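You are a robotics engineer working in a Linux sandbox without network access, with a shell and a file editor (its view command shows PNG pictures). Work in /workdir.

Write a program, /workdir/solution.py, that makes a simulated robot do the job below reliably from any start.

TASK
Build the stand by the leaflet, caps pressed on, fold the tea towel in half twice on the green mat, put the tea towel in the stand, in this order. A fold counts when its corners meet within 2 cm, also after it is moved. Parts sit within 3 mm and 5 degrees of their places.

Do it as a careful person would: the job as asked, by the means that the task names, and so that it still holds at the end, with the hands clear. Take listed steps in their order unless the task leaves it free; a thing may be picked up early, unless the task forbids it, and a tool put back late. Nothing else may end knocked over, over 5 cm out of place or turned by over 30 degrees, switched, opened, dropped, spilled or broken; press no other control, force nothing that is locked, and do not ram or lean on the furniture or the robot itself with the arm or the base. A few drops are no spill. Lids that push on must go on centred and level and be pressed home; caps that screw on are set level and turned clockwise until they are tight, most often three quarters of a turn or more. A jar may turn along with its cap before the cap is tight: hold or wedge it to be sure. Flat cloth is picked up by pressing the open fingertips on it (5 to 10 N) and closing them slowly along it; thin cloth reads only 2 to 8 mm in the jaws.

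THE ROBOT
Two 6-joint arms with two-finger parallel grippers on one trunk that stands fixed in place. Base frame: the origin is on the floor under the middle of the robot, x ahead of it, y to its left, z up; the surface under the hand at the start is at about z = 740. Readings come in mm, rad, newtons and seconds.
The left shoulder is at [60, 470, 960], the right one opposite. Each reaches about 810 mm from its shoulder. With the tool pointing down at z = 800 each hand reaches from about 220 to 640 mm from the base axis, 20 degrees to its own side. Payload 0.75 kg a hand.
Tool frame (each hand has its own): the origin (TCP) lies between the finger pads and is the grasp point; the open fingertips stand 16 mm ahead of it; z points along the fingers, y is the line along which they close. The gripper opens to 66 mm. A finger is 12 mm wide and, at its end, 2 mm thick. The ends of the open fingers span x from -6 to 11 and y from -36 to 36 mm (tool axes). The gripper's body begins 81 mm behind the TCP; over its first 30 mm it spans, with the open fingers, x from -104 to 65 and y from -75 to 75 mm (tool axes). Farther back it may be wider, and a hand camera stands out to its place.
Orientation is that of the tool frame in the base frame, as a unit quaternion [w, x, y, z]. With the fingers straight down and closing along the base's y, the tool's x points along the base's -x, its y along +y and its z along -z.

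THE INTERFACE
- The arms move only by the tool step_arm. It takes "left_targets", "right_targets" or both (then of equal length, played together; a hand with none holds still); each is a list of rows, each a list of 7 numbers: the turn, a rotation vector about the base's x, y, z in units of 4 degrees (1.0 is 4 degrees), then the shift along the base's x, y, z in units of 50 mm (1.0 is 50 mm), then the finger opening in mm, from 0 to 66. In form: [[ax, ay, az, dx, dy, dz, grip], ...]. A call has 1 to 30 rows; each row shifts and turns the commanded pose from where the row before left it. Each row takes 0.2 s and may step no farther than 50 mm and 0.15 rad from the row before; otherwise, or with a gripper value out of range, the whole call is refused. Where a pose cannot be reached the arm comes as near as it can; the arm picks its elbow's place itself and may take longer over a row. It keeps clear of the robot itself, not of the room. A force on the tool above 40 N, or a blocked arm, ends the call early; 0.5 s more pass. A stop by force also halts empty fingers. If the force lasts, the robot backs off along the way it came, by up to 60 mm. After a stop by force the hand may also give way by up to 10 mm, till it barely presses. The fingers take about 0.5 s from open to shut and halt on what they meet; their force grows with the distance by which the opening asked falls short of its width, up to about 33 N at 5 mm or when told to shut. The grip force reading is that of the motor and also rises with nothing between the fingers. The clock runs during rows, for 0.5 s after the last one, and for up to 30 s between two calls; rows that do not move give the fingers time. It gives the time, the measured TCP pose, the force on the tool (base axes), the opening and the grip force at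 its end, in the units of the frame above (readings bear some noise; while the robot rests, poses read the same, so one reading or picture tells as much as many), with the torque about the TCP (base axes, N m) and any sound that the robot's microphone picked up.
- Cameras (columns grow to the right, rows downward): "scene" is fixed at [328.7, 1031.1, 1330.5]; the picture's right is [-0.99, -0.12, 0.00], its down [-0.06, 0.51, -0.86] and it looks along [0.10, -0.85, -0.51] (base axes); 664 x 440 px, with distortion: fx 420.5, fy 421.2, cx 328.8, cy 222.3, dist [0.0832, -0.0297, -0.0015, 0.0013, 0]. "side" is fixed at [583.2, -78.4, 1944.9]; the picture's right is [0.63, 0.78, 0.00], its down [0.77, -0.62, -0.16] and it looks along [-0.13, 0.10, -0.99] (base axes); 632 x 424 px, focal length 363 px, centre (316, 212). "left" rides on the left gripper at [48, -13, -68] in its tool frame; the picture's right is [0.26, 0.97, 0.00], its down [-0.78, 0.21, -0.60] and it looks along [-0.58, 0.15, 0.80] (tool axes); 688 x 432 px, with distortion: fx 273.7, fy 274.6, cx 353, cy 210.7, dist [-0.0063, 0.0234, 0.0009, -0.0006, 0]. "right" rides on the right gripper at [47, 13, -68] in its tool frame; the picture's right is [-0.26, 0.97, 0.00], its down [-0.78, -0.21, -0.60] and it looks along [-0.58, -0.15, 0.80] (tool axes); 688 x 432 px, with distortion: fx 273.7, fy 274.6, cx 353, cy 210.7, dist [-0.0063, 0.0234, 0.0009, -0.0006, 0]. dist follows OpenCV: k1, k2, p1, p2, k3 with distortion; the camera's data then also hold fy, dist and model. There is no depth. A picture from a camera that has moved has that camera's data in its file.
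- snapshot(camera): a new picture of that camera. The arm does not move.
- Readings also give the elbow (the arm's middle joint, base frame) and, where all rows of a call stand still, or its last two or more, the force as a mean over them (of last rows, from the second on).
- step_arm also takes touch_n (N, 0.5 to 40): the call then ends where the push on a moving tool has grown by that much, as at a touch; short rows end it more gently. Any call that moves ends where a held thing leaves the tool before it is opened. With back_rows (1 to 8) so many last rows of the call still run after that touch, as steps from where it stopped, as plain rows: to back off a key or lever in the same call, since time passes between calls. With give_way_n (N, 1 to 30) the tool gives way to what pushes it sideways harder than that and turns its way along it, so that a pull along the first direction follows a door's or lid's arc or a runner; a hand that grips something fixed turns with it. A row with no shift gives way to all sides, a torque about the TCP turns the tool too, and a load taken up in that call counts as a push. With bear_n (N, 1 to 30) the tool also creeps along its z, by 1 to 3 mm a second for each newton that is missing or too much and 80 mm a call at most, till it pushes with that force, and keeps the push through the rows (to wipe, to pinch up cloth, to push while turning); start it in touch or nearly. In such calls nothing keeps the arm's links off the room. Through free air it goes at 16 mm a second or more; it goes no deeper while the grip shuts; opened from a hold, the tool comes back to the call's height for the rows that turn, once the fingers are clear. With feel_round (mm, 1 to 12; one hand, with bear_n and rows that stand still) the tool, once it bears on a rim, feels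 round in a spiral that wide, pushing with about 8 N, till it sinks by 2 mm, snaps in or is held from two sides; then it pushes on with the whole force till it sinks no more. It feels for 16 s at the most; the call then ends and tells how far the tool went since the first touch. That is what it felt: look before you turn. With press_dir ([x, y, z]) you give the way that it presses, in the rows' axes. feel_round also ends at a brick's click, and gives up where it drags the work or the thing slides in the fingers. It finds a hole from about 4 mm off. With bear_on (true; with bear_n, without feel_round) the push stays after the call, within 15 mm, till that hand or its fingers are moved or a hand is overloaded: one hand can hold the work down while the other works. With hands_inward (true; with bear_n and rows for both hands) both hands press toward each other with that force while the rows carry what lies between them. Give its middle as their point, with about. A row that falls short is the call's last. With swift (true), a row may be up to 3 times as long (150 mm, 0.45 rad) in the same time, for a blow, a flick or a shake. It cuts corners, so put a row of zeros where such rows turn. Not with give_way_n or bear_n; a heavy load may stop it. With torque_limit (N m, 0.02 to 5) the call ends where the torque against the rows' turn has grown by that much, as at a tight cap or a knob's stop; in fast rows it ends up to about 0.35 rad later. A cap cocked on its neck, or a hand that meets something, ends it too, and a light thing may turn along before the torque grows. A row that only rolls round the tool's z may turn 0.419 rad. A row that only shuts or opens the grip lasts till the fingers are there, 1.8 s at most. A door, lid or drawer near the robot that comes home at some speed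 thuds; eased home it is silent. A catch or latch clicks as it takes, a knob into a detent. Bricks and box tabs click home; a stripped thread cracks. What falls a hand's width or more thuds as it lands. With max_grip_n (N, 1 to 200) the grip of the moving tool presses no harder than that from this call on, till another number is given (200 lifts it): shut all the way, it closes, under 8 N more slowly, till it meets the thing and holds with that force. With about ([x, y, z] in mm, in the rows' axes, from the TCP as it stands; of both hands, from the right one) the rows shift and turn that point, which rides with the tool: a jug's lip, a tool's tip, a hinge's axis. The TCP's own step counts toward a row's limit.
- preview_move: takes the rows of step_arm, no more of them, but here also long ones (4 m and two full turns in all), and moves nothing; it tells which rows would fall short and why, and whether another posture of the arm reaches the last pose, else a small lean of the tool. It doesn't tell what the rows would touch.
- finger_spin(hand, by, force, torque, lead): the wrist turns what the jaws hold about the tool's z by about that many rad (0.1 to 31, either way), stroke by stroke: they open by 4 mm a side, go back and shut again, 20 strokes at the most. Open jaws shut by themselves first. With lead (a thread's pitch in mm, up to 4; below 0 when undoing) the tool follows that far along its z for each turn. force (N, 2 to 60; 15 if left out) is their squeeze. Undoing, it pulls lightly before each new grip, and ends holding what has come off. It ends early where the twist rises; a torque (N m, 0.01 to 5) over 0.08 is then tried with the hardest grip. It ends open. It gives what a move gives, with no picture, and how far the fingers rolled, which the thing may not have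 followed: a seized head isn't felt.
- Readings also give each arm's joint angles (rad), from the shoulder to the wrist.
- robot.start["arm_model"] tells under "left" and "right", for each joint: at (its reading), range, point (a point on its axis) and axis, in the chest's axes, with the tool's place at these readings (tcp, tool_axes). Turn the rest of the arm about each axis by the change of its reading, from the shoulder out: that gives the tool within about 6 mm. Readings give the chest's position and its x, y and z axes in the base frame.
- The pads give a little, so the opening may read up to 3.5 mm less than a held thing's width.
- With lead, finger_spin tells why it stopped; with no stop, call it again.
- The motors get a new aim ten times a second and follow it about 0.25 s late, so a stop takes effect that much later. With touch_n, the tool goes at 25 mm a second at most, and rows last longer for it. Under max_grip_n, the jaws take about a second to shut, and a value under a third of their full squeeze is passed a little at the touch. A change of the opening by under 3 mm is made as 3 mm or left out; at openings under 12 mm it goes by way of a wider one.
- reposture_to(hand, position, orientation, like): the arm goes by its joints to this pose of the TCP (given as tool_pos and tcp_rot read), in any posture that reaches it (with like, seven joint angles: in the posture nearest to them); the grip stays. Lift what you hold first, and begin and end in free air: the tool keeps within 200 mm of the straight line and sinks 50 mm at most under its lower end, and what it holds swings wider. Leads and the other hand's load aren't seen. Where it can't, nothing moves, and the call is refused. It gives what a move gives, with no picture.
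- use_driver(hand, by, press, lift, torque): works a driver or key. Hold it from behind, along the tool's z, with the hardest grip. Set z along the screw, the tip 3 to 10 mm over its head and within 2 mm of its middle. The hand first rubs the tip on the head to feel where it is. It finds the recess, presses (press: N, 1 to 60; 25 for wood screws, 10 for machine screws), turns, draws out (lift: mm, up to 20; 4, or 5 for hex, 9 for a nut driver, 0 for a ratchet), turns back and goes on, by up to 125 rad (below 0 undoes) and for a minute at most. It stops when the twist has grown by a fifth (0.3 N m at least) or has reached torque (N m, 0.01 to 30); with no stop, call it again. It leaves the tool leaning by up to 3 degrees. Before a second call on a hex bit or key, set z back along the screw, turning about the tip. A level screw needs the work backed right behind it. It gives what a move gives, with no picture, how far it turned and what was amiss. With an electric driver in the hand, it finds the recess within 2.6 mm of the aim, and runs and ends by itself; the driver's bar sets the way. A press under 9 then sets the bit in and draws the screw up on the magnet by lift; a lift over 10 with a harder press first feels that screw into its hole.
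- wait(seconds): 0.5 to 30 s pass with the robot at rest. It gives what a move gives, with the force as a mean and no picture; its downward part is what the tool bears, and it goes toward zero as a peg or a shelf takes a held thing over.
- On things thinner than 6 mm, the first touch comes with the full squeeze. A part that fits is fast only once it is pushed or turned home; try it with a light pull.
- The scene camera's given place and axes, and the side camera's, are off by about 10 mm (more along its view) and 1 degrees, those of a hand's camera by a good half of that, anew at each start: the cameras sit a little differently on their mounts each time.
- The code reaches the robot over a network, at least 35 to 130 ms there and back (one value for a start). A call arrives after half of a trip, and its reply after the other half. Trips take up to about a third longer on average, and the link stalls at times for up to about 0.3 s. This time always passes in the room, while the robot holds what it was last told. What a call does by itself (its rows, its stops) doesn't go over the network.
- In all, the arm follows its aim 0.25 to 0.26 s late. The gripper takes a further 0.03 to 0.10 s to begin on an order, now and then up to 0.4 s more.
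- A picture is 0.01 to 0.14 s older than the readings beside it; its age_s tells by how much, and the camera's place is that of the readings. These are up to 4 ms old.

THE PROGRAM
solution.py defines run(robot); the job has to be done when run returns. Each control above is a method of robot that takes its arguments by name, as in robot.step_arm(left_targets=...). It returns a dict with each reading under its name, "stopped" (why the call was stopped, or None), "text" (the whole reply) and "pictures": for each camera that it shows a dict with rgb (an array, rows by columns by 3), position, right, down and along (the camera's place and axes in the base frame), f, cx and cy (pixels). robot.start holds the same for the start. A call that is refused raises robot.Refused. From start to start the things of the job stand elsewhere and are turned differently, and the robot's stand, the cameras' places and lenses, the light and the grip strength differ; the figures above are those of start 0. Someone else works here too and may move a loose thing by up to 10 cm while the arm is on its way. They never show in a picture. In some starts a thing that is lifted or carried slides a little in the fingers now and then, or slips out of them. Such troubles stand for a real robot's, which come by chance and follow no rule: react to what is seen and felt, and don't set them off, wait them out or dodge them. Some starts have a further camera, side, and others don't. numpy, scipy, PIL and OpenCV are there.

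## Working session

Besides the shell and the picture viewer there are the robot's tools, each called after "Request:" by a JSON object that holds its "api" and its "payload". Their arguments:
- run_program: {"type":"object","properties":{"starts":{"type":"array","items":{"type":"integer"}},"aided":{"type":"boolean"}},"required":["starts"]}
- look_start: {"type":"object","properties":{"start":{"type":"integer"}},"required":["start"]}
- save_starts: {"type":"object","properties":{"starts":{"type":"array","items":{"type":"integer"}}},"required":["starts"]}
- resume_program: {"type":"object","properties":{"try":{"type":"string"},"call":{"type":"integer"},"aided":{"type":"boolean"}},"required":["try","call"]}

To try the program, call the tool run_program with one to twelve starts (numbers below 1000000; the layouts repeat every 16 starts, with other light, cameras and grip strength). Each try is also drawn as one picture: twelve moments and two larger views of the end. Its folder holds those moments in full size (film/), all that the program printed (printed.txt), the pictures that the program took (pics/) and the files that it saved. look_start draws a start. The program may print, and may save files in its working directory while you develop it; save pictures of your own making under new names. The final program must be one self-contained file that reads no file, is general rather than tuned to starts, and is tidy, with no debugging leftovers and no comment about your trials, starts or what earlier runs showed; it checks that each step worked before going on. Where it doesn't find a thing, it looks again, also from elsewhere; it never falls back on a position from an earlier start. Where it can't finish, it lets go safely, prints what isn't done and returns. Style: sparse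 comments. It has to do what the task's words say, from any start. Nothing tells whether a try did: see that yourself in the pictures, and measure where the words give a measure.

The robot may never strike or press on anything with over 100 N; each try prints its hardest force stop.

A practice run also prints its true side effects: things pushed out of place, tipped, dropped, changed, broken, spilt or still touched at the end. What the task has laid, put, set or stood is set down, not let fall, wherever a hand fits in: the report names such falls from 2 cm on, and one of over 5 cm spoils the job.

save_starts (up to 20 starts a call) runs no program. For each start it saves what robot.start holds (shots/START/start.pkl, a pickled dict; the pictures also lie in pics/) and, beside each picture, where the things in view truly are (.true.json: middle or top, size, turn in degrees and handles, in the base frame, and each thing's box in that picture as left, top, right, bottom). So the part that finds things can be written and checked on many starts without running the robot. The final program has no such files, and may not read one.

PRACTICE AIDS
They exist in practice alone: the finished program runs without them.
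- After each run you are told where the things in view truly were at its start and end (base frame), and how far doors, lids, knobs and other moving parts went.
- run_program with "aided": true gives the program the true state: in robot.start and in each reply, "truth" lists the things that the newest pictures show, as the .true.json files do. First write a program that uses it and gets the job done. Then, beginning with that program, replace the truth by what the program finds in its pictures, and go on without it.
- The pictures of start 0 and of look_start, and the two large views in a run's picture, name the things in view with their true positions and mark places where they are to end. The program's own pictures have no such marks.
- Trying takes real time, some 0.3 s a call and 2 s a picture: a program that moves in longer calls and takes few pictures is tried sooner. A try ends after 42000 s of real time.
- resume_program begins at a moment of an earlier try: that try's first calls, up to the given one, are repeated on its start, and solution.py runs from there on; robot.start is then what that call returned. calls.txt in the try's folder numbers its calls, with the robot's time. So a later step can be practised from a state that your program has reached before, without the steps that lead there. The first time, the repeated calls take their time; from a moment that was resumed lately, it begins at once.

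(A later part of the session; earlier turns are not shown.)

```bash
cd /workdir && ls && ls -d */160* 2>/dev/null | head -20
```

```text
dev
pics
runs
shots
solution.py
src
start0
view
runs/160_start323
runs/160_start324
runs/160_start326
runs/160_start327
runs/160_start328
runs/160_start331
runs/160_start332
runs/160_start334
runs/160_start346
runs/160_start349
runs/160_start353
runs/160_start368
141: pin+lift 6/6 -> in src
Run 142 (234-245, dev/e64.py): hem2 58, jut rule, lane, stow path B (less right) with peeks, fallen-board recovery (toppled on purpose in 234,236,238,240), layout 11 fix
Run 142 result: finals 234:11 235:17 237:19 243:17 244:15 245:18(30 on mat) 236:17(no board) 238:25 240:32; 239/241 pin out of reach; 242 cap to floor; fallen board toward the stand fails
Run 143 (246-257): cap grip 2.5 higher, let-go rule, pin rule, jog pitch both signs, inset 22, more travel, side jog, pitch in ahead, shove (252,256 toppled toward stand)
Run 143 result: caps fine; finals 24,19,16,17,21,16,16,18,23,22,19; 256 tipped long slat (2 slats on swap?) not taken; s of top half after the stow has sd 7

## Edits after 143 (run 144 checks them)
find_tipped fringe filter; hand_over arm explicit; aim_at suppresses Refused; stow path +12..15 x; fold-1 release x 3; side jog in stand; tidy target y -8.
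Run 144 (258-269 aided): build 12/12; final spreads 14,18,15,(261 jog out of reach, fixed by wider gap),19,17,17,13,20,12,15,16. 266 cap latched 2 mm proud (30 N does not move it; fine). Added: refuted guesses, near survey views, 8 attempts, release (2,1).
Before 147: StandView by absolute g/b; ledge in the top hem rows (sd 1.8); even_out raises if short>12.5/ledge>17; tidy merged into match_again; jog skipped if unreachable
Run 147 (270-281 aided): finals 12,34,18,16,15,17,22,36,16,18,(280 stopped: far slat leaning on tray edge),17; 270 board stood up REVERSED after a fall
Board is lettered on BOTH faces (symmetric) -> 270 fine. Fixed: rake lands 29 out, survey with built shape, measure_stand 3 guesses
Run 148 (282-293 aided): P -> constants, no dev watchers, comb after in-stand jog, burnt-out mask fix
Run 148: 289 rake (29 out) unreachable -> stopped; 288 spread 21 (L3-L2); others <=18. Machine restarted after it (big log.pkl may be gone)
```

```bash
cd /workdir && wc -l src/*.py && cat src/g_build.py
```

```text
   116 src/a_geom.py
   313 src/b_arm.py
   223 src/c_shot.py
   129 src/d_fit.py
   431 src/e_find.py
   139 src/f_hand.py
   581 src/g_build.py
   509 src/h_towel.py
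    43 src/i_run.py
  2484 total


# ---------------------------------------------------------------- building the stand

MIDDLE, ROOMY = np.array([[430.0, 0.0, CLOTH], [390.0, -30.0, CLOTH + 2]])
ACROSS = rz(np.pi / 2)
LEAFLET = [(LONG, frame([0, -DOWEL_Y, 0])), (LONG, frame([0, DOWEL_Y, 0])),
           (SHORT, frame([DOWEL_X, 0, 11], ACROSS)), (SHORT, frame([-DOWEL_X, 0, 11], ACROSS)),
           (LONG, frame([0, -DOWEL_Y, 22])), (LONG, frame([0, DOWEL_Y, 22])),
           (SHORT, frame([DOWEL_X, 0, 33], ACROSS)), (SHORT, frame([-DOWEL_X, 0, 33], ACROSS)),
           (BOARD, frame([DOWEL_X, 0, 44], ACROSS))]
CAP_SEATS = np.array([[-DOWEL_X, y, SLATS_TOP + CAP_HEIGHT / 2] for y in (-DOWEL_Y, DOWEL_Y)])
CARRY = {'left': TABLE + 50, 'right': BASE + WOOD_TOP + 22}
LEFT_VIEWS = ((300, 420, 5), (410, 330, 5), (520, 430, 5), (640, 350, 12), (750, 400, 25))
RIGHT_VIEWS = ((330, -430, 5), (500, -380, 5))
LEFT_SIDE, RIGHT_SIDE, BOTH_SIDES = ((200, 60), (900, 780)), ((180, -780), (820, -100)), ((180, -780), (900, 780))
FLAT_VIEWS, FALLEN_VIEWS = ((190, 9, 9), (250, 9, 20), (330, 22, 15)), ((260, 24, 5), (330, 24, 15))
TIPPED_VIEWS = (230, 9, 35), (260, 9, 28), (200, 9, 8), (230, 9, -20)
PECKS = np.array([[0, 0, 0], [0, 0, 0], [0, 2, 0], [0, -2, 0], [-2, 0, 0], [2, 0, 0]])


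def spine(bar, pose):
    return apply(pose, np.linspace(*bar.holes, 40)[2:-2])


def side_lean(arm, pose):
    """How far the hand has to lean across a slat at pose to reach it."""
    grip = leaned(arm, tool_pose(pose[:3, 3] + TIP * UP, bearing(pose[:, 0])), pose[:3, 3], margin=0.03)
    return np.arcsin(abs(grip[2, 1]))


def rake_pose(arm, point, heading):
    return tip_pose(point + 3 * UP, heading, least_pitch(arm, point + 3 * UP, heading, 0.08, 45))


def holds_on_edge(arm):
    return arm.opening < (SLAT_HEIGHT + SLAT_WIDTH) / 2 - 1


class Builder(Hands):
    """Puts the stand together. The left hand passes the parts to the right one by laying them on the mat."""

    def __init__(self, robot):
        super().__init__(robot)
        self.mat = self.swap = self.stand = self.board = None
        self.slats, self.caps, self.refuted, self.built, self.capped = [], [], [], [], []
        self.troubled, self.misses = False, 0

    def prepare(self):
        shots = []
        for arm in self.arms:
            self.resync(arm, tool_pose(arm.shoulder + [260, 0, 40], 0))
        for arm in self.arms:
            for pose in calibration_poses(arm, MIDDLE):
                self.move(arm, pose)
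                shots.append(self.shoot(arm))
            self.rest(arm)
        if calibrate(self.arms, shots, MIDDLE) > 1:
            raise Trouble('the hand cameras could not be calibrated')
        self.mat = find_mat(shots)
        self.swap = np.array([self.mat[0, 3] - 154, 0.3 * self.mat[1, 3], TABLE])

    def survey(self, arm, views):
        return [self.look(arm, np.array([x, y, TRAY]), 0, 370, 10, tilt) for x, y, tilt in views]

    def survey_parts(self):
        """Finds the loose slats and caps; after a trouble they may lie anywhere."""
        shots, region = self.survey(self.left, LEFT_VIEWS), BOTH_SIDES if self.troubled else LEFT_SIDE
        for arm, views in zip(self.arms, ((), RIGHT_VIEWS)) if self.troubled else ():
            shots += self.survey(arm, [(x, arm.side * 130, 8) for x in (570, 400, 230)] + list(views))
            self.rest(arm)
        fitted = [apply(spot, points) for bar, spot in self.built for points in bar.shape.corners]
        shots = [shot.without(fitted + [seat + points for seat in CAP_SEATS for points in CAP], self.stand) for shot in shots]
        self.slats, self.caps = find_slats(shots, *region), find_caps(shots, *region)
        say('SLATS', *['%s(%d,%d,%d)%.2f' % (bar.name[0], *pose[:3, 3], merit) for bar, pose, merit in self.slats], np.array(self.caps).ravel())  #dev
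        return shots

    def tipped_slat(self, bar, shots):
        """A slat of that kind that lies on its edge, as (arm, bar, pose), if too few lie flat and there is one."""
        flat = [slat for slat in self.slats if slat[2] > max(0.7, 0.8 * self.slats[0][2])]
        if sum(part[0] is bar for part in flat + self.built) < 4:
            guesses = distinct(flat + [guess for shot in shots for guess in tipped_guesses(shot, TIPPED[bar])])
            guesses = [pose for kind, pose, _ in guesses if kind.tipped]
            for guess in sorted(guesses, key=lambda pose: sum(lies_along(bar, pose, other, 14) for other in self.refuted))[:5]:
                arm = self.nearer_arm(guess[:3, 3])
                try:
                    return arm, TIPPED[bar], self.measure(arm, TIPPED[bar], guess)
                except Trouble:
                    self.refuted.append(guess)
                    self.rest(arm)
        return None

    def nearer_arm(self, spot):
        return self.left if spot[1] > -20 else self.right

    def survey_stand(self):
        shots = self.survey(self.right, RIGHT_VIEWS)
        pose, reds = find_stand(shots, self.mat, self.blocks(), *RIGHT_SIDE)
        if reds < 0.3:
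            raise Trouble('the base of the stand was not found')
        self.stand = pose
        return shots

    def blocks(self):
        return [np.sort(apply(spot, block), axis=0) for bar, spot in self.built for block in bar.shape.blocks]

    def stand_shape(self):
        """Only the base and its dowels tell the exact pose; the parts on it have play."""
        return stand_shape(screens=self.blocks() + [(seat - 11, seat + 11) for seat in self.capped])

    def measure_stand(self, bar=None, held=None):
        """Brings the stand's pose up to date from two close views."""
        for surveyed in (False, True):
            ahead = bearing(self.stand[:, 0])
            shots = [self.look(self.right, apply(self.stand, spot), ahead + turn, 270, 12, tilt)
                     for spot, turn, tilt in (([-100, 60, 0], -0.2, 16), ([100, -60, 0], 1.5, 18))]
            if bar:
                shots = [shot.without(bar.shape.corners, shot.tool @ held) for shot in shots]
            shape, with_parts = self.stand_shape(), stand_shape(self.blocks())
            guesses = [search(form, self.stand, shots, np.array([6, 6, 0, 0, 0, 2])) for form in (shape, with_parts)]
            fits = [fit(shape, guess, shots, np.array([3, 3, 1, 0.1, 0.1, 1])) for guess in [self.stand] + guesses]
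            pose, support = max(fits, key=lambda option: option[1])
            say('STAND', pose[:3, 3], float(deg(bearing(pose[:, 0]))), support, 'moved', (inverse(self.stand) @ pose)[:3, 3], deg(turn_of(inverse(self.stand) @ pose)))  #dev
            keep('stand', self.calls, pose, len(self.built))  #dev
            if support > (0.45 if surveyed or norm((pose - self.stand)[:2, 3]) < 3 else 0.6):
                self.stand = pose
                return shots
            self.survey_stand()
        raise Trouble('the stand was not found')

    def check_stand(self, bar, held):
        """One more look at the stand, with the hand turned as it is for a long slat."""
        shot = self.look(self.right, apply(self.stand, [-100, 60, 0]), bearing(self.stand[:, 0]) - 0.2, 230, 12, 16)
        shot = shot.without(bar.shape.corners, shot.tool @ held)
        pose, support = fit(self.stand_shape(), self.stand, [shot], np.array([1, 1, 0.1, 0.05, 0.05, 0.3]))
        say('   check', support, (inverse(self.stand) @ pose)[:3, 3])  #dev
        if support < 0.5 or norm((pose - self.stand)[:2, 3]) > 2:
            self.measure_stand(bar, held)
        elif bar is LONG:
            self.stand = pose

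    def measure(self, arm, bar, guess):
        """The pose of the bar that lies nearest to guess."""
        for _ in range(3):
            centre, shots, pose, merit = apply(guess, [0, 0, SLAT_HEIGHT]), [], guess, 0
            for view in FALLEN_VIEWS if bar is FALLEN else TIPPED_VIEWS if bar.tipped else FLAT_VIEWS:
                shots.append(self.look(arm, centre, handy(arm, centre, bearing(guess[:, 1])), *view))
                if bar in (BOARD, FALLEN):
                    found = [find_board(shots[-1], bar, guess)]
                elif bar.tipped:
                    found = [find_tipped(shots[-1], bar, guess)]
                else:
                    found = [slat[1:] for slat in find_slats(shots, centre[:2] - 220, centre[:2] + 220) if slat[0] is bar]
                found = [option for option in found if norm(option[0][:2, 3] - centre[:2]) < 130]
                nearest = min(found or [(guess, 0)], key=lambda option: norm(option[0][:2, 3] - centre[:2]))
                pose, merit = nearest if nearest[1] > merit else (pose, merit)
                say('BAR', bar.name, pose[:3, 3], float(deg(bearing(pose[:, 0]))), float(merit), len(found))  #dev
                if merit > (0.55 if bar is BOARD else 0.7):
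                    break
            if merit < 0.45:
                break
            if norm(pose[:2, 3] - centre[:2]) < 20:
                return pose
            guess = pose
        raise Trouble(f'a {bar.name} is not where it was')

    def take(self, arm, bar, pose):
        """Grips a bar in its middle; returns its pose in the hand."""
        tips = apply(pose, [0, 0, SIGN_GRIP if bar is BOARD else 3.5])
        grip = tool_pose(tips + TIP * UP, handy(arm, tips, bearing(pose[:, 0])))
        grip = leaned(arm, grip, tips, margin=0.03)
        grip = raised(grip, 6 * np.abs(grip[2, :2]).sum())
        width = self.grasp(arm, grip, 22 if bar is BOARD else 38 if bar.tipped else 32)
        say('TAKE', arm.name, bar.name, width, (inverse(arm.pose) @ pose)[:3, 3], deg(np.arcsin(grip[2, :2])))  #dev
        if not (4.5 < width < 9.5 if bar is BOARD else 7.5 < width < 19.5):
            self.let_go(arm)
            raise Trouble(f'the {arm.name} hand missed a {bar.name}')
        return squared(inverse(arm.pose) @ pose)

    def put(self, arm, held, pose, height, *by_way_of, wider=14.0):
        """Sets the held thing down at pose, carrying it at the given height."""
        tool = pose @ inverse(held)
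        self.travel(arm, *by_way_of, raised(tool, height - pose[2, 3]), raised(tool, 20), height=height + (tool - pose)[2, 3])
        self.lower(arm, tool)
        self.let_go(arm, wider)

    def lay_on_swap(self, arm, held):
        """A tipped slat is set down where the hand has room to lean, so far that it settles on its face."""
        pose = frame(ROOMY if holds_on_edge(arm) else self.swap, rz(np.sign(held[0, 0]) * arm.side * np.pi / 2))
        place = frame(ROOMY + [12, 0, 7], ry(-rad(46)) @ pose[:3, :3]) if holds_on_edge(arm) else pose
        x, y, _ = arm.goal[:3, 3]
        clear_of_leaflet = frame([min(x, self.mat[0, 3] + 20), y, CARRY[arm.name] + held[2, 3]], arm.goal[:3, :3])
        self.put(arm, held, place, CARRY[arm.name], *[clear_of_leaflet] * (arm is self.left))
        return pose

    def park_board(self, lift):
        """Eases the price board up by lift and takes it out between the dowels to a bare spot of the table."""
        if self.board is not None:
            self.stand_board_up()
        arm, shots = self.right, self.survey_stand()
        pose = self.measure(arm, BOARD, self.stand @ frame(axes=ACROSS) if self.board is None else self.board)
        footprint = [[x, y, 0] for x in range(-120, 121, 10) for y in (-20, 0, 20)]
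        spots = [raised(self.stand @ frame([x, y, 0]), TABLE - BASE) for x, y in ((0, -190), (40, -190), (80, -190), (0, -170))]
        spot = max(spots, key=lambda spot: min(share_of(WOOD, apply(spot, footprint), shots), 0.95))
        held = self.take(arm, BOARD, pose)
        spot = spot if held[0, 0] < 0 else spot @ HALF_TURN
        between = np.abs(apply(inverse(self.stand) @ pose, BOARD.holes)[:, 0]).max() < 70
        height = BASE + 12 if between else CARRY[arm.name]
        gate = at_height(spots[0][:3, 3], height + held[2, 3])
        try:
            self.move(arm, raised(arm.goal, lift), speed=8)
            self.put(arm, held, spot, height, *(frame(gate, tool[:3, :3]) for tool in (arm.goal, spot @ inverse(held))))
        finally:
            level = BASE if apply(inverse(self.stand), arm.goal[:3, 3])[1] > -113 else TABLE
            self.board = frame(at_height(arm.goal[:3, 3], level), rz(bearing((arm.goal @ held)[:, 0])))
        self.measure_stand()

    def stand_board_up(self):
        """If the price board has fallen, the right hand holds it up by its edges for the left one to take by its faces."""
        left, right = self.arms
        try:
            pose = self.measure(right, FALLEN, self.board)
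        except Trouble:
            return
        gap = -113 - apply(inverse(self.stand) @ pose, [45, 21, 0])[1] - SIGN_TOP / 2
        if -20 < gap < 25:
            self.shove(right, at_height(apply(pose, [0, 15, 0]), TABLE + 9), (gap - 45) * self.stand[:3, 1])
            pose = self.measure(right, FALLEN, shifted(pose, (gap - 40) * self.stand[:3, 1]))
        tips = at_height(apply(pose, [45, 21, 0]), self.board[2, 3] + 1.5)
        if not 47 < self.grasp(right, leaned(right, tip_pose(tips, handy(right, tips, bearing(pose[:, 0]))), tips), OPEN) < 56:
            self.let_go(right)
            raise Trouble('the right hand missed the fallen price board')
        aloft, grip = frame(ROOMY + 160 * UP, rz(-0.4) @ rx(np.pi / 4)), tip_pose(SIGN_GRIP * UP, np.pi)
        tool = aloft @ frame([0, -SLAT_HEIGHT / 2, SLAT_WIDTH / 2], rz(np.pi) @ rx(np.pi / 2)) @ grip
        self.travel(right, aloft @ inverse(pose) @ right.pose)
        self.travel(left, shifted(tool, -90 * tool[:3, 2]), opening=40)
        self.move(left, tool, speed=50)
        self.settle(left, right, within=1.5)
        self.shoot(left); peek(self, 'handover')  #dev
        if not 4.5 < self.jaws(left, 0) < 11:
            self.let_go(left, OPEN)
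            raise Trouble('the left hand missed the price board')
        say('HANDOVER', left.opening, right.opening, left.force, right.force)  #dev
        self.let_go(right)
        self.rest(right)
        self.board = frame(self.swap, ACROSS)
        self.put(left, inverse(grip), self.board, CARRY['left'])
        self.rest(left)
        self.board = self.measure(right, BOARD, self.board)

    def bring_near(self, arm, bar, pose):
        """Rakes a slat toward the robot with the shut fingers until it can be gripped, as far as the table is bare."""
        centre, heading = pose[:3, 3], arm.natural_heading(pose[:3, 3])
        ahead = toward(heading + wrap(bearing(pose[:, 1]) - heading, np.pi))
        shot, by = self.look(arm, centre - 125 * ahead, heading, 260, 4, 4), -20 * ahead
        while norm(by) < 120 and side_lean(arm, shifted(pose, by)) > rad(11):
            lane = apply(shifted(pose, by - 24 * ahead - SLAT_HEIGHT * UP), np.linspace(*bar.holes * [1.1, 1, 1], 40))
            if share_of(WOOD, lane, [shot]) < 0.93:
                break
            by -= 5 * ahead
< truncated lines 271-302 >
...se = self.measure(arm, bar, self.bring_near(arm, bar, pose))
        return self.hand_over(arm, bar, pose)

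    def hand_over(self, arm, bar, pose):
        pose = self.lay_on_swap(arm, self.take(arm, bar, pose))
        self.rest(arm)
        return pose

    def take_to_mount(self, bar, guess):
        """The right hand takes a bar; returns its exact pose in the hand and a picture of it there."""
        arm = self.right
        pose = self.measure(arm, bar, guess)
        if pose[:3, 0] @ guess[:3, 0] < 0:
            pose = pose @ HALF_TURN
        held = self.take(arm, bar, pose)
        if bar is not BOARD and holds_on_edge(arm):
            return self.take_to_mount(bar, self.lay_on_swap(arm, held))
        shot = self.shoot(arm)
        pose, support = fit(bar.shape, shot.tool @ held, [shot], np.array([0.01, 1, 0.1, 0.1, 0.1, 0.5]))
        held = inverse(shot.tool) @ pose
        say('HELD', held[:3, 3], float(deg(wrap(bearing(held[:, 0]), np.pi))), deg(held[2, :2]), support)  #dev
        if support < 0.3 and bar is not BOARD:
            raise Trouble(f'a {bar.name} does not lie in the hand as it should')
        return held, shot

    def lift_inward(self, arm):
        """Lifts a part away from the table's edge, so that it stays on the table if it falls."""
        self.move(arm, raised(arm.goal, 15), leaned(arm, shifted(arm.goal, [75, -50, 125]), margin=0.0))

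    def wiggle(self, arm, held, depth, bias):
        """Sinks by depth while the ends of the held bar wander, so that each hole passes over its dowel."""
        start, rows = arm.goal, []
        for k in range(1, 41):
            wrist = frame(-HAND * UP, spin(held[:3, 1] * rad(0.65) * np.sin(np.pi * k / 10))) @ frame(HAND * UP)
            swing = held @ frame(axes=rz(rad(1.3) * np.sin(np.pi * k / 4))) @ inverse(held)
            rows.append(arm.reading_for(raised(start, -depth * k / 40) @ wrist @ swing) + bias)
        arm.goal = raised(start, -depth)
        return self.send({arm: rows})

    def mount(self, bar, spot, held, before):
        """Threads the held bar on its dowels, the taller one first, and lowers it; False if it is still in the hand."""
        arm, ends = self.right, bar.holes * [1, 1, 0]
        tool = self.stand @ spot @ inverse(held)
        if bar is not BOARD and tool[:3, 0] @ toward(handy(arm, tool[:3, 3], heading_of(tool))) > 0:
            spot = spot @ HALF_TURN
        tops = np.where(apply(spot, ends)[:, 0] > 0, WOOD_TOP, RED_TOP)

        def pivot():
            rough, fine = pivot_in_hand(before, self.shoot(arm), bar, held)
            return rough - error if np.isnan(fine) else fine

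        def heights(angle):
            return apply(inverse(self.stand) @ arm.pose @ pivoted(held, angle), ends)[:, 2]

        if bar is not BOARD:
            self.lift_inward(arm)
        self.check_stand(bar, held)
        place = self.stand @ shifted(spot, PECKS[self.misses % len(PECKS)])
        aim = raised(place, tops.max() - spot[2, 3]) @ inverse(held)
        self.travel(arm, raised(aim, 20), height=aim[2, 3] + 20)
        bias = self.home_in(arm, raised(aim, 6), within=0.55)
        rough, fine = pivot_in_hand(before, self.shoot(arm), bar, held)
        seat = raised(arm.goal, (place @ inverse(held) - arm.goal)[2, 3])
        at = (apply(inverse(self.stand) @ arm.pose @ held, ends) - apply(spot, ends))[:, :2].ravel()  #dev
        if abs(rough) > rad(1.8) if np.isnan(fine) else not -1.1 < deg(fine) < 0.6:
            say('SLID')  #dev
            self.move(arm, raised(aim, 30))
            return False
        error = np.nan_to_num(rough - fine)
        angle = rough - error
        for top in np.unique(tops)[::-1]:
            stopped = self.wiggle(arm, held, heights(angle)[tops == top].max() - top + 6, bias)
            if not stopped and heights(angle).min() > top - 4.5 and bar is not LONG:
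                self.press(arm, [6, 10], aim[2, 3] - 4)
            angle = pivot()
            say('PECK', bar.name, self.misses, heights(angle) - tops, float(deg(angle)), at, (apply(inverse(self.stand) @ arm.pose @ held, ends) - apply(spot, ends))[:, :2].ravel(), arm.force)  #dev
            if stopped or arm.force[2] > 12 or (heights(angle) - tops)[tops >= top].max() > -2:
                break
        else:
            self.sink(arm, [raised(seat, -2)], bias, 3.0)
            if heights(angle).mean() > spot[2, 3] + 2:
                self.press(arm, [6, 10], seat[2, 3] + 1)
            say('SEAT', heights(0) - spot[2, 3], arm.force, (inverse(self.stand @ spot) @ arm.pose @ held)[:3, 3])  #dev
            if heights(0).mean() < spot[2, 3] + 5.5:
                self.let_go(arm)
                return True
            angle = pivot()
        self.misses += 1
        level = raised(place, min(heights(angle).max(), tops.max()) - spot[2, 3]) @ inverse(pivoted(held, angle))
        level = level if abs(angle) > rad(4) else arm.goal
        self.move(arm, level, raised(level, aim[2, 3] + 35 - level[2, 3]), speed=60)
        if arm.force[2] > -5.5 or abs(pivot() - angle) < rad(6):
            return False
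        self.move(arm, level, speed=60)
        self.let_go(arm)
        raise Trouble(f'a {bar.name} sticks on its dowels')

    def fetch_and_mount(self, bar, spot):
        self.misses = 0
        if bar is BOARD and self.troubled:
            self.stand_board_up()
        guess = self.board if bar is BOARD else self.pass_slat(bar)
        for _ in range(10):
            held, before = self.take_to_mount(bar, guess)
            if self.mount(bar, spot, held, before):
                return
            if bar is BOARD:
                self.put(self.right, held, self.right.taken @ held, CARRY['right'])
            else:
                guess = self.lay_on_swap(self.right, held)
            self.measure_stand()
        raise Trouble(f'a {bar.name} does not go on its dowels')

    def sits(self, bar, spot, felt):
        """Whether the pictures show the bar at its spot; they have to show it more clearly if it was not felt to seat."""
        shots = self.measure_stand()
        share = share_of(bar.colour, spine(bar, self.stand @ spot), shots)
        _, support = fit(bar.shape, self.stand @ spot, shots, np.array([1, 1, 1, 0.1, 0.1, 0.3]))
        say('BUILT', len(self.built), float(share), float(support), 'call', self.calls, felt)  #dev
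        return support + 0.3 * share > (0.5 if bar is BOARD else 0.58 if felt else 0.89) and (felt or share > 0.5)

    def add(self, count):
        """Puts on the part that the leaflet has after so many others."""
        bar, spot = LEAFLET[count]
        if len(self.built) == count:
            if not (self.troubled and self.sits(bar, spot, felt=False)):
                self.fetch_and_mount(bar, spot)
            self.built.append((bar, spot))
        if not self.sits(bar, spot, felt=True):
            self.built.pop()
            raise Trouble(f'a {bar.name} is not in its place')

    def measure_cap(self, arm, spot, least=0.8):
        """The pose of the cap near spot, and how well it fits."""
        for _ in range(3):
            heading = arm.natural_heading(spot)
            shots = [self.look(arm, spot, heading, 160, 14, 12)]
            found = find_caps(shots, spot[:2] - 130, spot[:2] + 130, spot[2])
            if not found:
                break
            aimed, spot = spot, min(found, key=lambda cap: norm(cap - spot))
            if norm(aimed - spot) < 25:
                shots.append(self.look(arm, spot, heading - arm.side * 0.5, 190, 14, 38))
                pose, overlap = cap_pose(shots, spot)
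                say('CAP', pose[:3, 3], pose[:3, 2], overlap)  #dev
                if overlap > least:
                    return pose, overlap
        raise Trouble('a cap is not where it was')

    def take_cap(self, arm, pose, grip):
        width = self.grasp(arm, grip, 38)
        say('TAKE cap', width, (inverse(arm.pose) @ pose)[:3, 3], deg(np.arcsin(grip[2, :2])))  #dev
        if not 19 < width < 25:
            self.let_go(arm)
            raise Trouble(f'the {arm.name} hand missed a cap')
        held = inverse(arm.pose) @ pose
        held[1, 3] = 0
        return held

    def take_upright_cap(self, arm, pose):
        tips = pose[:3, 3] - 2 * UP
        grip = leaned(arm, tool_pose(tips + TIP * UP, arm.natural_heading(tips)), pose[:3, 3] + 3 * UP, margin=0.01)
        return self.take_cap(arm, frame(pose[:3, 3], rz(heading_of(grip))), grip)

    def put_cap(self, arm, held, tool):
        """Sets the held cap down at the place of tool, with the hand turned that way; it rights itself from a small tilt."""
        axes, heading = (tool @ held)[:3, :3], arm.natural_heading(arm.goal[:3, 3])
        place = frame(tool[:3, 3] - (np.concatenate(CAP) @ axes[2]).min() * UP, axes)
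        nearer = arm.shoulder + min(norm((arm.goal[:3, 3] - arm.shoulder)[:2]), 500) * toward(heading)
        self.put(arm, held, place, CARRY[arm.name] + 5, tool_pose(at_height(nearer, CARRY[arm.name] + 20), heading), wider=24)
        return place[:3, 3]

    def turn_cap(self, arm, pose):
        """Takes a cap that is not upright with the hand leaning one way and sets it down leaning the other."""
        centre, head = pose[:3, 3], pose[:3, 2]
        heading = bearing(head) if head[2] > -0.9 else arm.natural_heading(centre)
        way = np.sign(toward(heading) @ toward(handy(arm, centre, heading)))
        roomy = centre[0] + 140 * np.cos(heading) > 240
        grip = tool_pose(centre, handy(arm, centre, heading), -way * rad(33) * roomy)
        held = self.take_cap(arm, pose, leaned(arm, shifted(grip, -9 * grip[:3, 2]), centre, margin=0.03))
        spot = self.swap + [0, arm.side * 100 * (way < 0), 0]
        return self.put_cap(arm, held, tool_pose(spot, -arm.side * np.pi / 2, way * rad(35)))

    def upright_cap(self, arm, spot):
        for _ in range(7):
            pose, _ = self.measure_cap(arm, spot)
            if pose[2, 2] > 0.9:
                return pose
            spot = self.turn_cap(arm, pose)
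        raise Trouble('a cap does not stand upright')

    def pass_cap(self):
        """Stands a cap where the right hand takes it."""
        if not self.caps:
            self.survey_parts()
        if not self.caps:
            raise Trouble('no cap was found')
        self.caps.sort(key=lambda spot: norm(spot - self.swap))
        spot = self.caps.pop(0)
        arm = self.nearer_arm(spot)
        pose = self.upright_cap(arm, spot)
        spot = pose[:3, 3]
        if norm((spot - self.swap)[:2]) > 35:
            held = self.take_upright_cap(arm, pose)
            pitch = min(np.arccos(np.clip(-held[2, 2], -1, 1)), rad(22))
            spot = self.put_cap(arm, held, tool_pose(self.swap, arm.natural_heading(self.swap), pitch))
        self.rest(arm)
        return spot

    def over_dowel(self, seat, held):
        """The tool's pose in which the held cap stands on top of that seat's dowel."""
        arm = self.right
        for again in (False, True):
            if again:
                self.measure_stand()
            top = apply(self.stand, at_height(seat, RED_TOP))
            heading = arm.natural_heading(top)
            shot = self.look(arm, top, heading, 125, 14, 10)
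            stub, overlap = match(STUB, frame(top), [shot], [red_near(shot, top - 5 * UP, 12)], [2, 2, 0, 0])
            if overlap > 0.7:
                break
        cap = shot.tool @ held
        seen, covers = match(CAP, cap, [shot], [red_near(shot, cap[:3, 3], 15)], [1, 1, 0, 0])
        say('STUB', stub[:3, 3] - top, overlap, 'in hand', (inverse(cap) @ seen)[:3, 3], covers)  #dev
        if overlap < 0.7 or covers < 0.75 or norm((seen - cap)[:3, 3]) > 4:
            raise Trouble('a cap or its dowel is not where it was')
        return frame(stub[:3, 3] + CAP_HEIGHT / 2 * UP, rz(heading - arm.side * CAMERA_TURN)) @ inverse(seen) @ shot.tool

    def set_cap(self, seat):
        """Fetches a cap and feels it onto its dowel. It is only let go once it has sunk."""
        arm = self.right
        held = self.take_upright_cap(arm, self.upright_cap(arm, self.pass_cap()))
        self.lift_inward(arm)
        for _ in range(3):
            aim = self.over_dowel(seat, held)
            self.move(arm, raised(aim, 22))
            bias = self.home_in(arm, raised(aim, 5), within=0.5)
            self.sink(arm, [raised(arm.goal, -4)], bias, 1.0)
            say('   touch', (arm.pose - aim)[:3, 3], arm.force); t = self.clock  #dev
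            self.send({arm: [arm.aim] * 3}, bear_n=8, feel_round=4, press_dir=[0, 0, -1])
            say('CAPSUNK', self.clock - t, (arm.pose - aim)[:3, 3], arm.opening)  #dev
            went = (arm.pose - aim)[:3, 3]
            if went[2] < -5 and norm(went[:2]) < 7 or self.snaps > len(self.capped):
                self.let_go(arm, 24)
                self.measure_stand()
                return
            self.move(arm, raised(arm.goal, 40), speed=60)
            self.resync(arm, arm.goal)
        raise Trouble('a cap does not go on its dowel')

    def cap_sits(self, seat):
        """Whether there is a cap on that seat's dowel. A cocked one is squeezed upright, across the way that it was held."""
        arm, place = self.right, apply(self.stand, seat)
        try:
            pose, overlap = self.measure_cap(arm, place, 0.6)
        except Trouble:
            return False
        say('CAPPED', pose[:3, 3] - place, overlap)  #dev
        if norm(pose[:3, 3] - place) > 18:
            return False
        if overlap < 0.86 and self.snaps == len(self.capped):
            self.grasp(arm, tool_pose(place + TIP * UP, arm.natural_heading(place) + np.pi / 2), 50)
            self.let_go(arm)
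        return True

    def press_cap(self, seat):
        arm, head = self.right, apply(self.stand, seat + CAP_HEIGHT / 2 * UP)
        above = tool_pose(head + (TIP + 3) * UP, arm.natural_heading(head))
        self.travel(arm, raised(above, 40), raised(above, 14), opening=0)
        self.settle(arm, within=1.5, tries=3)
        self.follow({arm: [above]}, speed=30)
        self.press(arm, [5, 8, 12, 16, 20, 25, 30] if self.snaps == len(self.capped) else [], 0)
        say('PROUD', apply(inverse(self.stand) @ arm.pose, TIP * UP)[2] - SLATS_TOP - CAP_HEIGHT)  #dev
        self.move(arm, raised(arm.pose, 40), speed=60)
        self.jaws(arm, OPEN)

    def add_cap(self, count):
        """Puts on the cap that comes after so many others. Each snaps once as it goes home."""
        seat = CAP_SEATS[count]
        if len(self.capped) == count:
            if not (self.troubled and self.cap_sits(seat)):
                self.set_cap(seat)
                if not self.cap_sits(seat):
                    raise Trouble('a cap did not stay on its dowel')
            if self.snaps == count:
                self.press_cap(seat)
            if self.snaps == count:
                raise Trouble('a cap is not home')
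            self.capped.append(seat)
        self.measure_stand()
```

```bash
cd /workdir; ls runs/160_start326 runs/160_start332; grep -a -n "BUILT\|^TROUBLE\|PECK\|SEAT\|SLID\|HELD\|CHECKPOINT" runs/160_start332/log.txt | cut -c1-190 | head -70
```

```text
runs/160_start326:
calls.txt
film
film.png
log.pkl
log.txt
pics
printed.txt
solution.py
state_155.pkl
state_243.pkl
state_330.pkl
state_372.pkl
state_40.pkl
state_417.pkl
state_466.pkl
state_612.pkl
state_687.pkl
state_730.pkl
state_90.pkl

runs/160_start332:
calls.txt
film
film.png
log.pkl
log.txt
pics
printed.txt
solution.py
state_1033.pkl
state_1085.pkl
state_1229.pkl
state_156.pkl
state_276.pkl
state_323.pkl
state_40.pkl
state_492.pkl
state_571.pkl
state_618.pkl
state_695.pkl
state_768.pkl
state_875.pkl
state_91.pkl
state_959.pkl
22:CHECKPOINT calibrating the hands 40 t 65.7
45:CHECKPOINT clearing the base 91 t 140.7
72:CHECKPOINT making room 156 t 248.3
88:HELD [-0.74  0.25 18.97] 0.2 [-0.4 -0. ] 0.9779508
100:PECK long slat 0 [ 3.28 -1.44] -1.3 [0.24 0.48 0.24 0.17] [ 0.06  1.44  0.04 -1.05] [1.3 0.8 1.3]
109:HELD [-2.15  0.26 19.69] 0.12 [-0.31 -0.  ] 0.9792882
118:SLID
126:HELD [-2.24  0.17 18.58] 0.48 [-0.95 -0.01] 0.9796648
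135:PECK long slat 1 [ 3.06 -6.23] -0.64 [ 0.24 -0.29  0.24 -0.52] [-0.38  1.73 -0.38  0.79] [-1.1  0.9  0.9]
138:PECK long slat 1 [ -5.48 -14.93] -0.62 [ 0.24 -0.29  0.24 -0.52] [-0.69  0.03 -0.69 -0.42] [-0.6  0.5  0.8]
139:SEAT [-0.57  0.04] [ 0.3 -1.   4.2] [-0.21 -0.32 -0.26]
143:BUILT 1 1.0 0.79 call 276 True
144:CHECKPOINT part 1 of the stand 276 t 454.6
152:HELD [-0.44  0.33 17.77] 0.55 [0.41 0.  ] 0.97875315
163:PECK long slat 0 [-4.83  1.65] -1.27 [-0.62 -1.1  -0.61 -0.34] [-1.19 -0.83 -1.18  1.67] [0.4 0.  1.1]
166:PECK long slat 0 [-11.48  -9.21] -2.19 [-0.62 -1.1  -0.61 -0.34] [-2.01 -0.15 -2.01  0.8 ] [0.1 0.2 1.3]
167:SEAT [1.68 0.24] [-3.  -1.2  9.6] [ 1.37 -0.49  0.96]
171:BUILT 2 1.0 0.82 call 323 True
172:CHECKPOINT part 2 of the stand 323 t 539.7
180:HELD [-2.18  0.09 20.39] 0.59 [-0.49 -0.01] 0.7969382
192:SLID
194:TROUBLE 360 a move was stopped: stopped in row 7 (right hand): the held thing left the tool; the commanded pose is now the measured one | add fetch_and_mount lay_on_swap put travel move 
199:BUILT 2 0.0 0.5 call 371 False
219:TROUBLE 409 the left hand missed a tipped short slat | add fetch_and_mount pass_slat hand_over take
224:BUILT 2 0.0 0.51 call 416 False
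250:HELD [-1.6   0.38 19.36] 0.11 [-0.34 -0.  ] 0.8266004
262:PECK short slat 0 [-9.89 -7.72] -0.68 [ 0.22 -0.25 -0.33 -0.26] [-1.14 -0.25 -1.03 -0.25] [-1.8 -1.1  1.1]
263:SEAT [1.25 0.8 ] [0.6 0.1 6.4] [-0.59  0.06  1.02]
267:BUILT 3 1.0 0.7 call 492 True
268:CHECKPOINT part 3 of the stand 492 t 820.7
278:HELD [-2.21  0.19 18.7 ] 0.5 [-0.76 -0.01] 0.8713249
285:SLID
295:HELD [-1.66  0.28 17.8 ] 0.4 [-0.41 -0.  ] 0.86122215
308:PECK short slat 0 [-5.98 -5.76] -0.19 [ 0.37 -0.65 -0.57 -0.66] [-0.73  0.21 -0.71  0.21] [1.3 0.2 1.7]
309:SEAT [ 0.57 -0.61] [-2.4  0.1 11.8] [-0.34  0.32 -0.02]
313:BUILT 4 1.0 0.81 call 571 True
314:CHECKPOINT part 4 of the stand 571 t 953.9
324:HELD [ 0.36  0.11 19.86] 0.64 [0.08 0.  ] 0.6674891
333:PECK long slat 0 [-5.4   1.74] -0.77 [ 0.29 -0.99  0.3  -0.8 ] [-1.19 -0.93 -1.18  0.96] [0.1 0.5 1.7]
336:PECK long slat 0 [-14.85  -6.69] -0.9 [ 0.29 -0.99  0.3  -0.8 ] [-1.71 -1.94 -1.7   0.03] [-0.7 -0.2  1.7]
337:SEAT [ 0.57 -0.11] [-0.8 -0.6 10.7] [0.51 1.72 0.23]
341:BUILT 5 1.0 0.78 call 618 True
342:CHECKPOINT part 5 of the stand 618 t 1036.0
350:HELD [-0.87  0.28 18.75] 0.18 [-0.65 -0.  ] 0.9807228
358:PECK long slat 0 [1.58 0.5 ] -2.42 [-0.8  -0.52 -0.8  -0.64] [-0.61  0.7  -0.61 -0.05] [0.8 1.1 1.6]
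368:HELD [-0.81  0.21 19.67] 0.4 [-0.45 -0.  ] 0.9816616
378:PECK long slat 1 [ 0.63 -5.3 ] -1.48 [-0.61 -0.55 -0.61  0.36] [-0.88 -0.43 -0.89 -0.15] [-1.8 -0.6  0.3]
381:PECK long slat 1 [ -7.7  -10.48] -2.16 [-0.61 -0.55 -0.61  0.36] [-0.6  -0.44 -0.6   0.29] [ 0.  -0.6  0.6]
382:SEAT [1.52 0.91] [-1.6 -0.5  9.7] [ 0.58 -0.28  1.21]
386:BUILT 6 1.0 0.7 call 695 True
387:CHECKPOINT part 6 of the stand 695 t 1170.1
395:HELD [-1.38  0.2  18.57] 0.37 [0.55 0.  ] 0.67138195
402:SLID
410:HELD [-1.87  0.22 19.19] 0.55 [0.58 0.01] 0.8178127
422:PECK short slat 0 [-10.51  -8.19] 0.14 [0.85 0.21 0.11 0.22] [-1.28  0.49 -1.59  0.5 ] [-3.7  0.4  1. ]
423:SEAT [1.01 2.78] [-3.8  0.2  6.8] [-0.34  0.59  1.89]
427:BUILT 7 1.0 0.72 call 768 True
428:CHECKPOINT part 7 of the stand 768 t 1294.9
435:TROUBLE 776 a short slat is not where it was | add fetch_and_mount pass_slat measure
440:BUILT 7 0.64 0.33 call 783 False
470:HELD [-1.28  0.24 18.97] 0.25 [-0.42 -0.  ] 0.86309373
487:PECK short slat 0 [-7.04 -7.58] 0.51 [ 0.77 -0.41  0.42 -0.41] [0.07 0.2  0.14 0.19] [0.2 0.1 1.4]
488:SEAT [-1.54 -0.7 ] [-1.2  0.3  5. ] [-0.43 -0.53 -1.12]
492:BUILT 8 1.0 0.58 call 875 True
493:CHECKPOINT part 8 of the stand 875 t 1461.4
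500:HELD [-0.43  0.26 47.83] 0.49 [-0.32 -0.  ] 0.8070691
502:TROUBLE 887 a move was stopped: stopped in row 5 (right hand): the held thing left the tool; the commanded pose is now the measured one | add fetch_and_mount mount check_stand look trave
507:BUILT 8 0.03 0.16 call 897 False
524:HELD [-0.38  0.19 47.09] 0.47 [-0.33  0.  ] 0.6605096
534:PECK price board 0 [-6.11 -6.78] 0.0 [ 0.58 -0.54  0.62 -0.54] [-1.13 -0.07 -0.09 -0.08] [ 0.1 -0.2  0.6]
```

```bash
cd /workdir && sed -n 268,305p src/g_build.py; cat src/i_run.py
```

```text
        self.move_together({arm: hook[1:]}, speed=40, push={arm: -2 * UP})
        self.move(arm, raised(shifted(hook[-1], 6 * ahead), 50), speed=100)
        self.jaws(arm, OPEN)
        return shifted(pose, by)

    def pass_slat(self, bar):
        """Lays a slat of that kind where the right hand takes it: a tipped or stray one first, else the nearest."""
        if not any(slat[0] is bar for slat in self.slats):
            shots = self.survey_parts()
            tipped = self.troubled and self.tipped_slat(bar, shots)
            if tipped:
                return self.hand_over(*tipped)
        ranks = {k: (merit < 0.75, pose[1, 3] > 130, norm(pose[:2, 3] - self.left.shoulder[:2]))
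                 for k, (kind, pose, merit) in enumerate(self.slats) if kind is bar}
        if not ranks:
            raise Trouble(f'no {bar.name} was found')
        pose = self.slats.pop(min(ranks, key=ranks.get))[1]
        if norm(pose[:2, 3] - self.swap[:2]) < 30:
            return pose
        arm = self.nearer_arm(pose[:3, 3])
        pose = self.measure(arm, bar, pose)
        for _ in range(3):
            if side_lean(arm, pose) < rad(17):
                break
            pose = self.measure(arm, bar, self.bring_near(arm, bar, pose))
        return self.hand_over(arm, bar, pose)

    def hand_over(self, arm, bar, pose):
        pose = self.lay_on_swap(arm, self.take(arm, bar, pose))
        self.rest(arm)
        return pose

    def take_to_mount(self, bar, guess):
        """The right hand takes a bar; returns its exact pose in the hand and a picture of it there."""
        arm = self.right
        pose = self.measure(arm, bar, guess)
        if pose[:3, 0] @ guess[:3, 0] < 0:
            pose = pose @ HALF_TURN


# ---------------------------------------------------------------- the whole job

class Job(Folder):
    def steps(self):
        steps = [('calibrating the hands', self.prepare), ('clearing the base', self.clear_base), ('making room', self.make_room)]
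        steps += [(f'part {count + 1} of the stand', functools.partial(self.add, count)) for count in range(len(LEAFLET))]
        steps += [(f'cap {count + 1}', functools.partial(self.add_cap, count)) for count in range(len(CAP_SEATS))]
        return steps + [('the first fold', self.fold_lengthwise), ('the second fold', self.fold_across),
                        ('smoothing the hem', self.smooth), ('matching the corners', self.match_corners),
                        ('putting the towel in the stand', self.stow), ('tidying it there', self.match_again)]

    def make_room(self):
        self.square_towel(22)
        self.free_hands()

    def attempt(self, step):
        """Runs a step; returns what went wrong, if anything did. A picture with nothing to fit gives a numerical error."""
        try:
            step()
        except (Trouble, self.robot.Refused, ValueError, cv2.error) as trouble:
            say('TROUBLE', self.calls, trouble, '|', *[f.name for f in traceback.extract_tb(trouble.__traceback__)[1:]]); peek(self, 'trouble')  #dev
            return trouble
        return None

    def work(self, steps):
        for done, (name, step) in enumerate(steps):
            for self.troubled in [False] + 7 * [True]:
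                trouble = self.attempt(step)
                if trouble is None:
                    break
                self.slats, self.caps = [], []
                self.attempt(self.free_hands)
            else:
                print(f'Stopped at {name}: {trouble}. Not done: {", ".join(name for name, _ in steps[done:])}.')
                return
            checkpoint(self, name)  #dev


def run(robot):
    job = Job(robot)
    job.work(job.steps())
```

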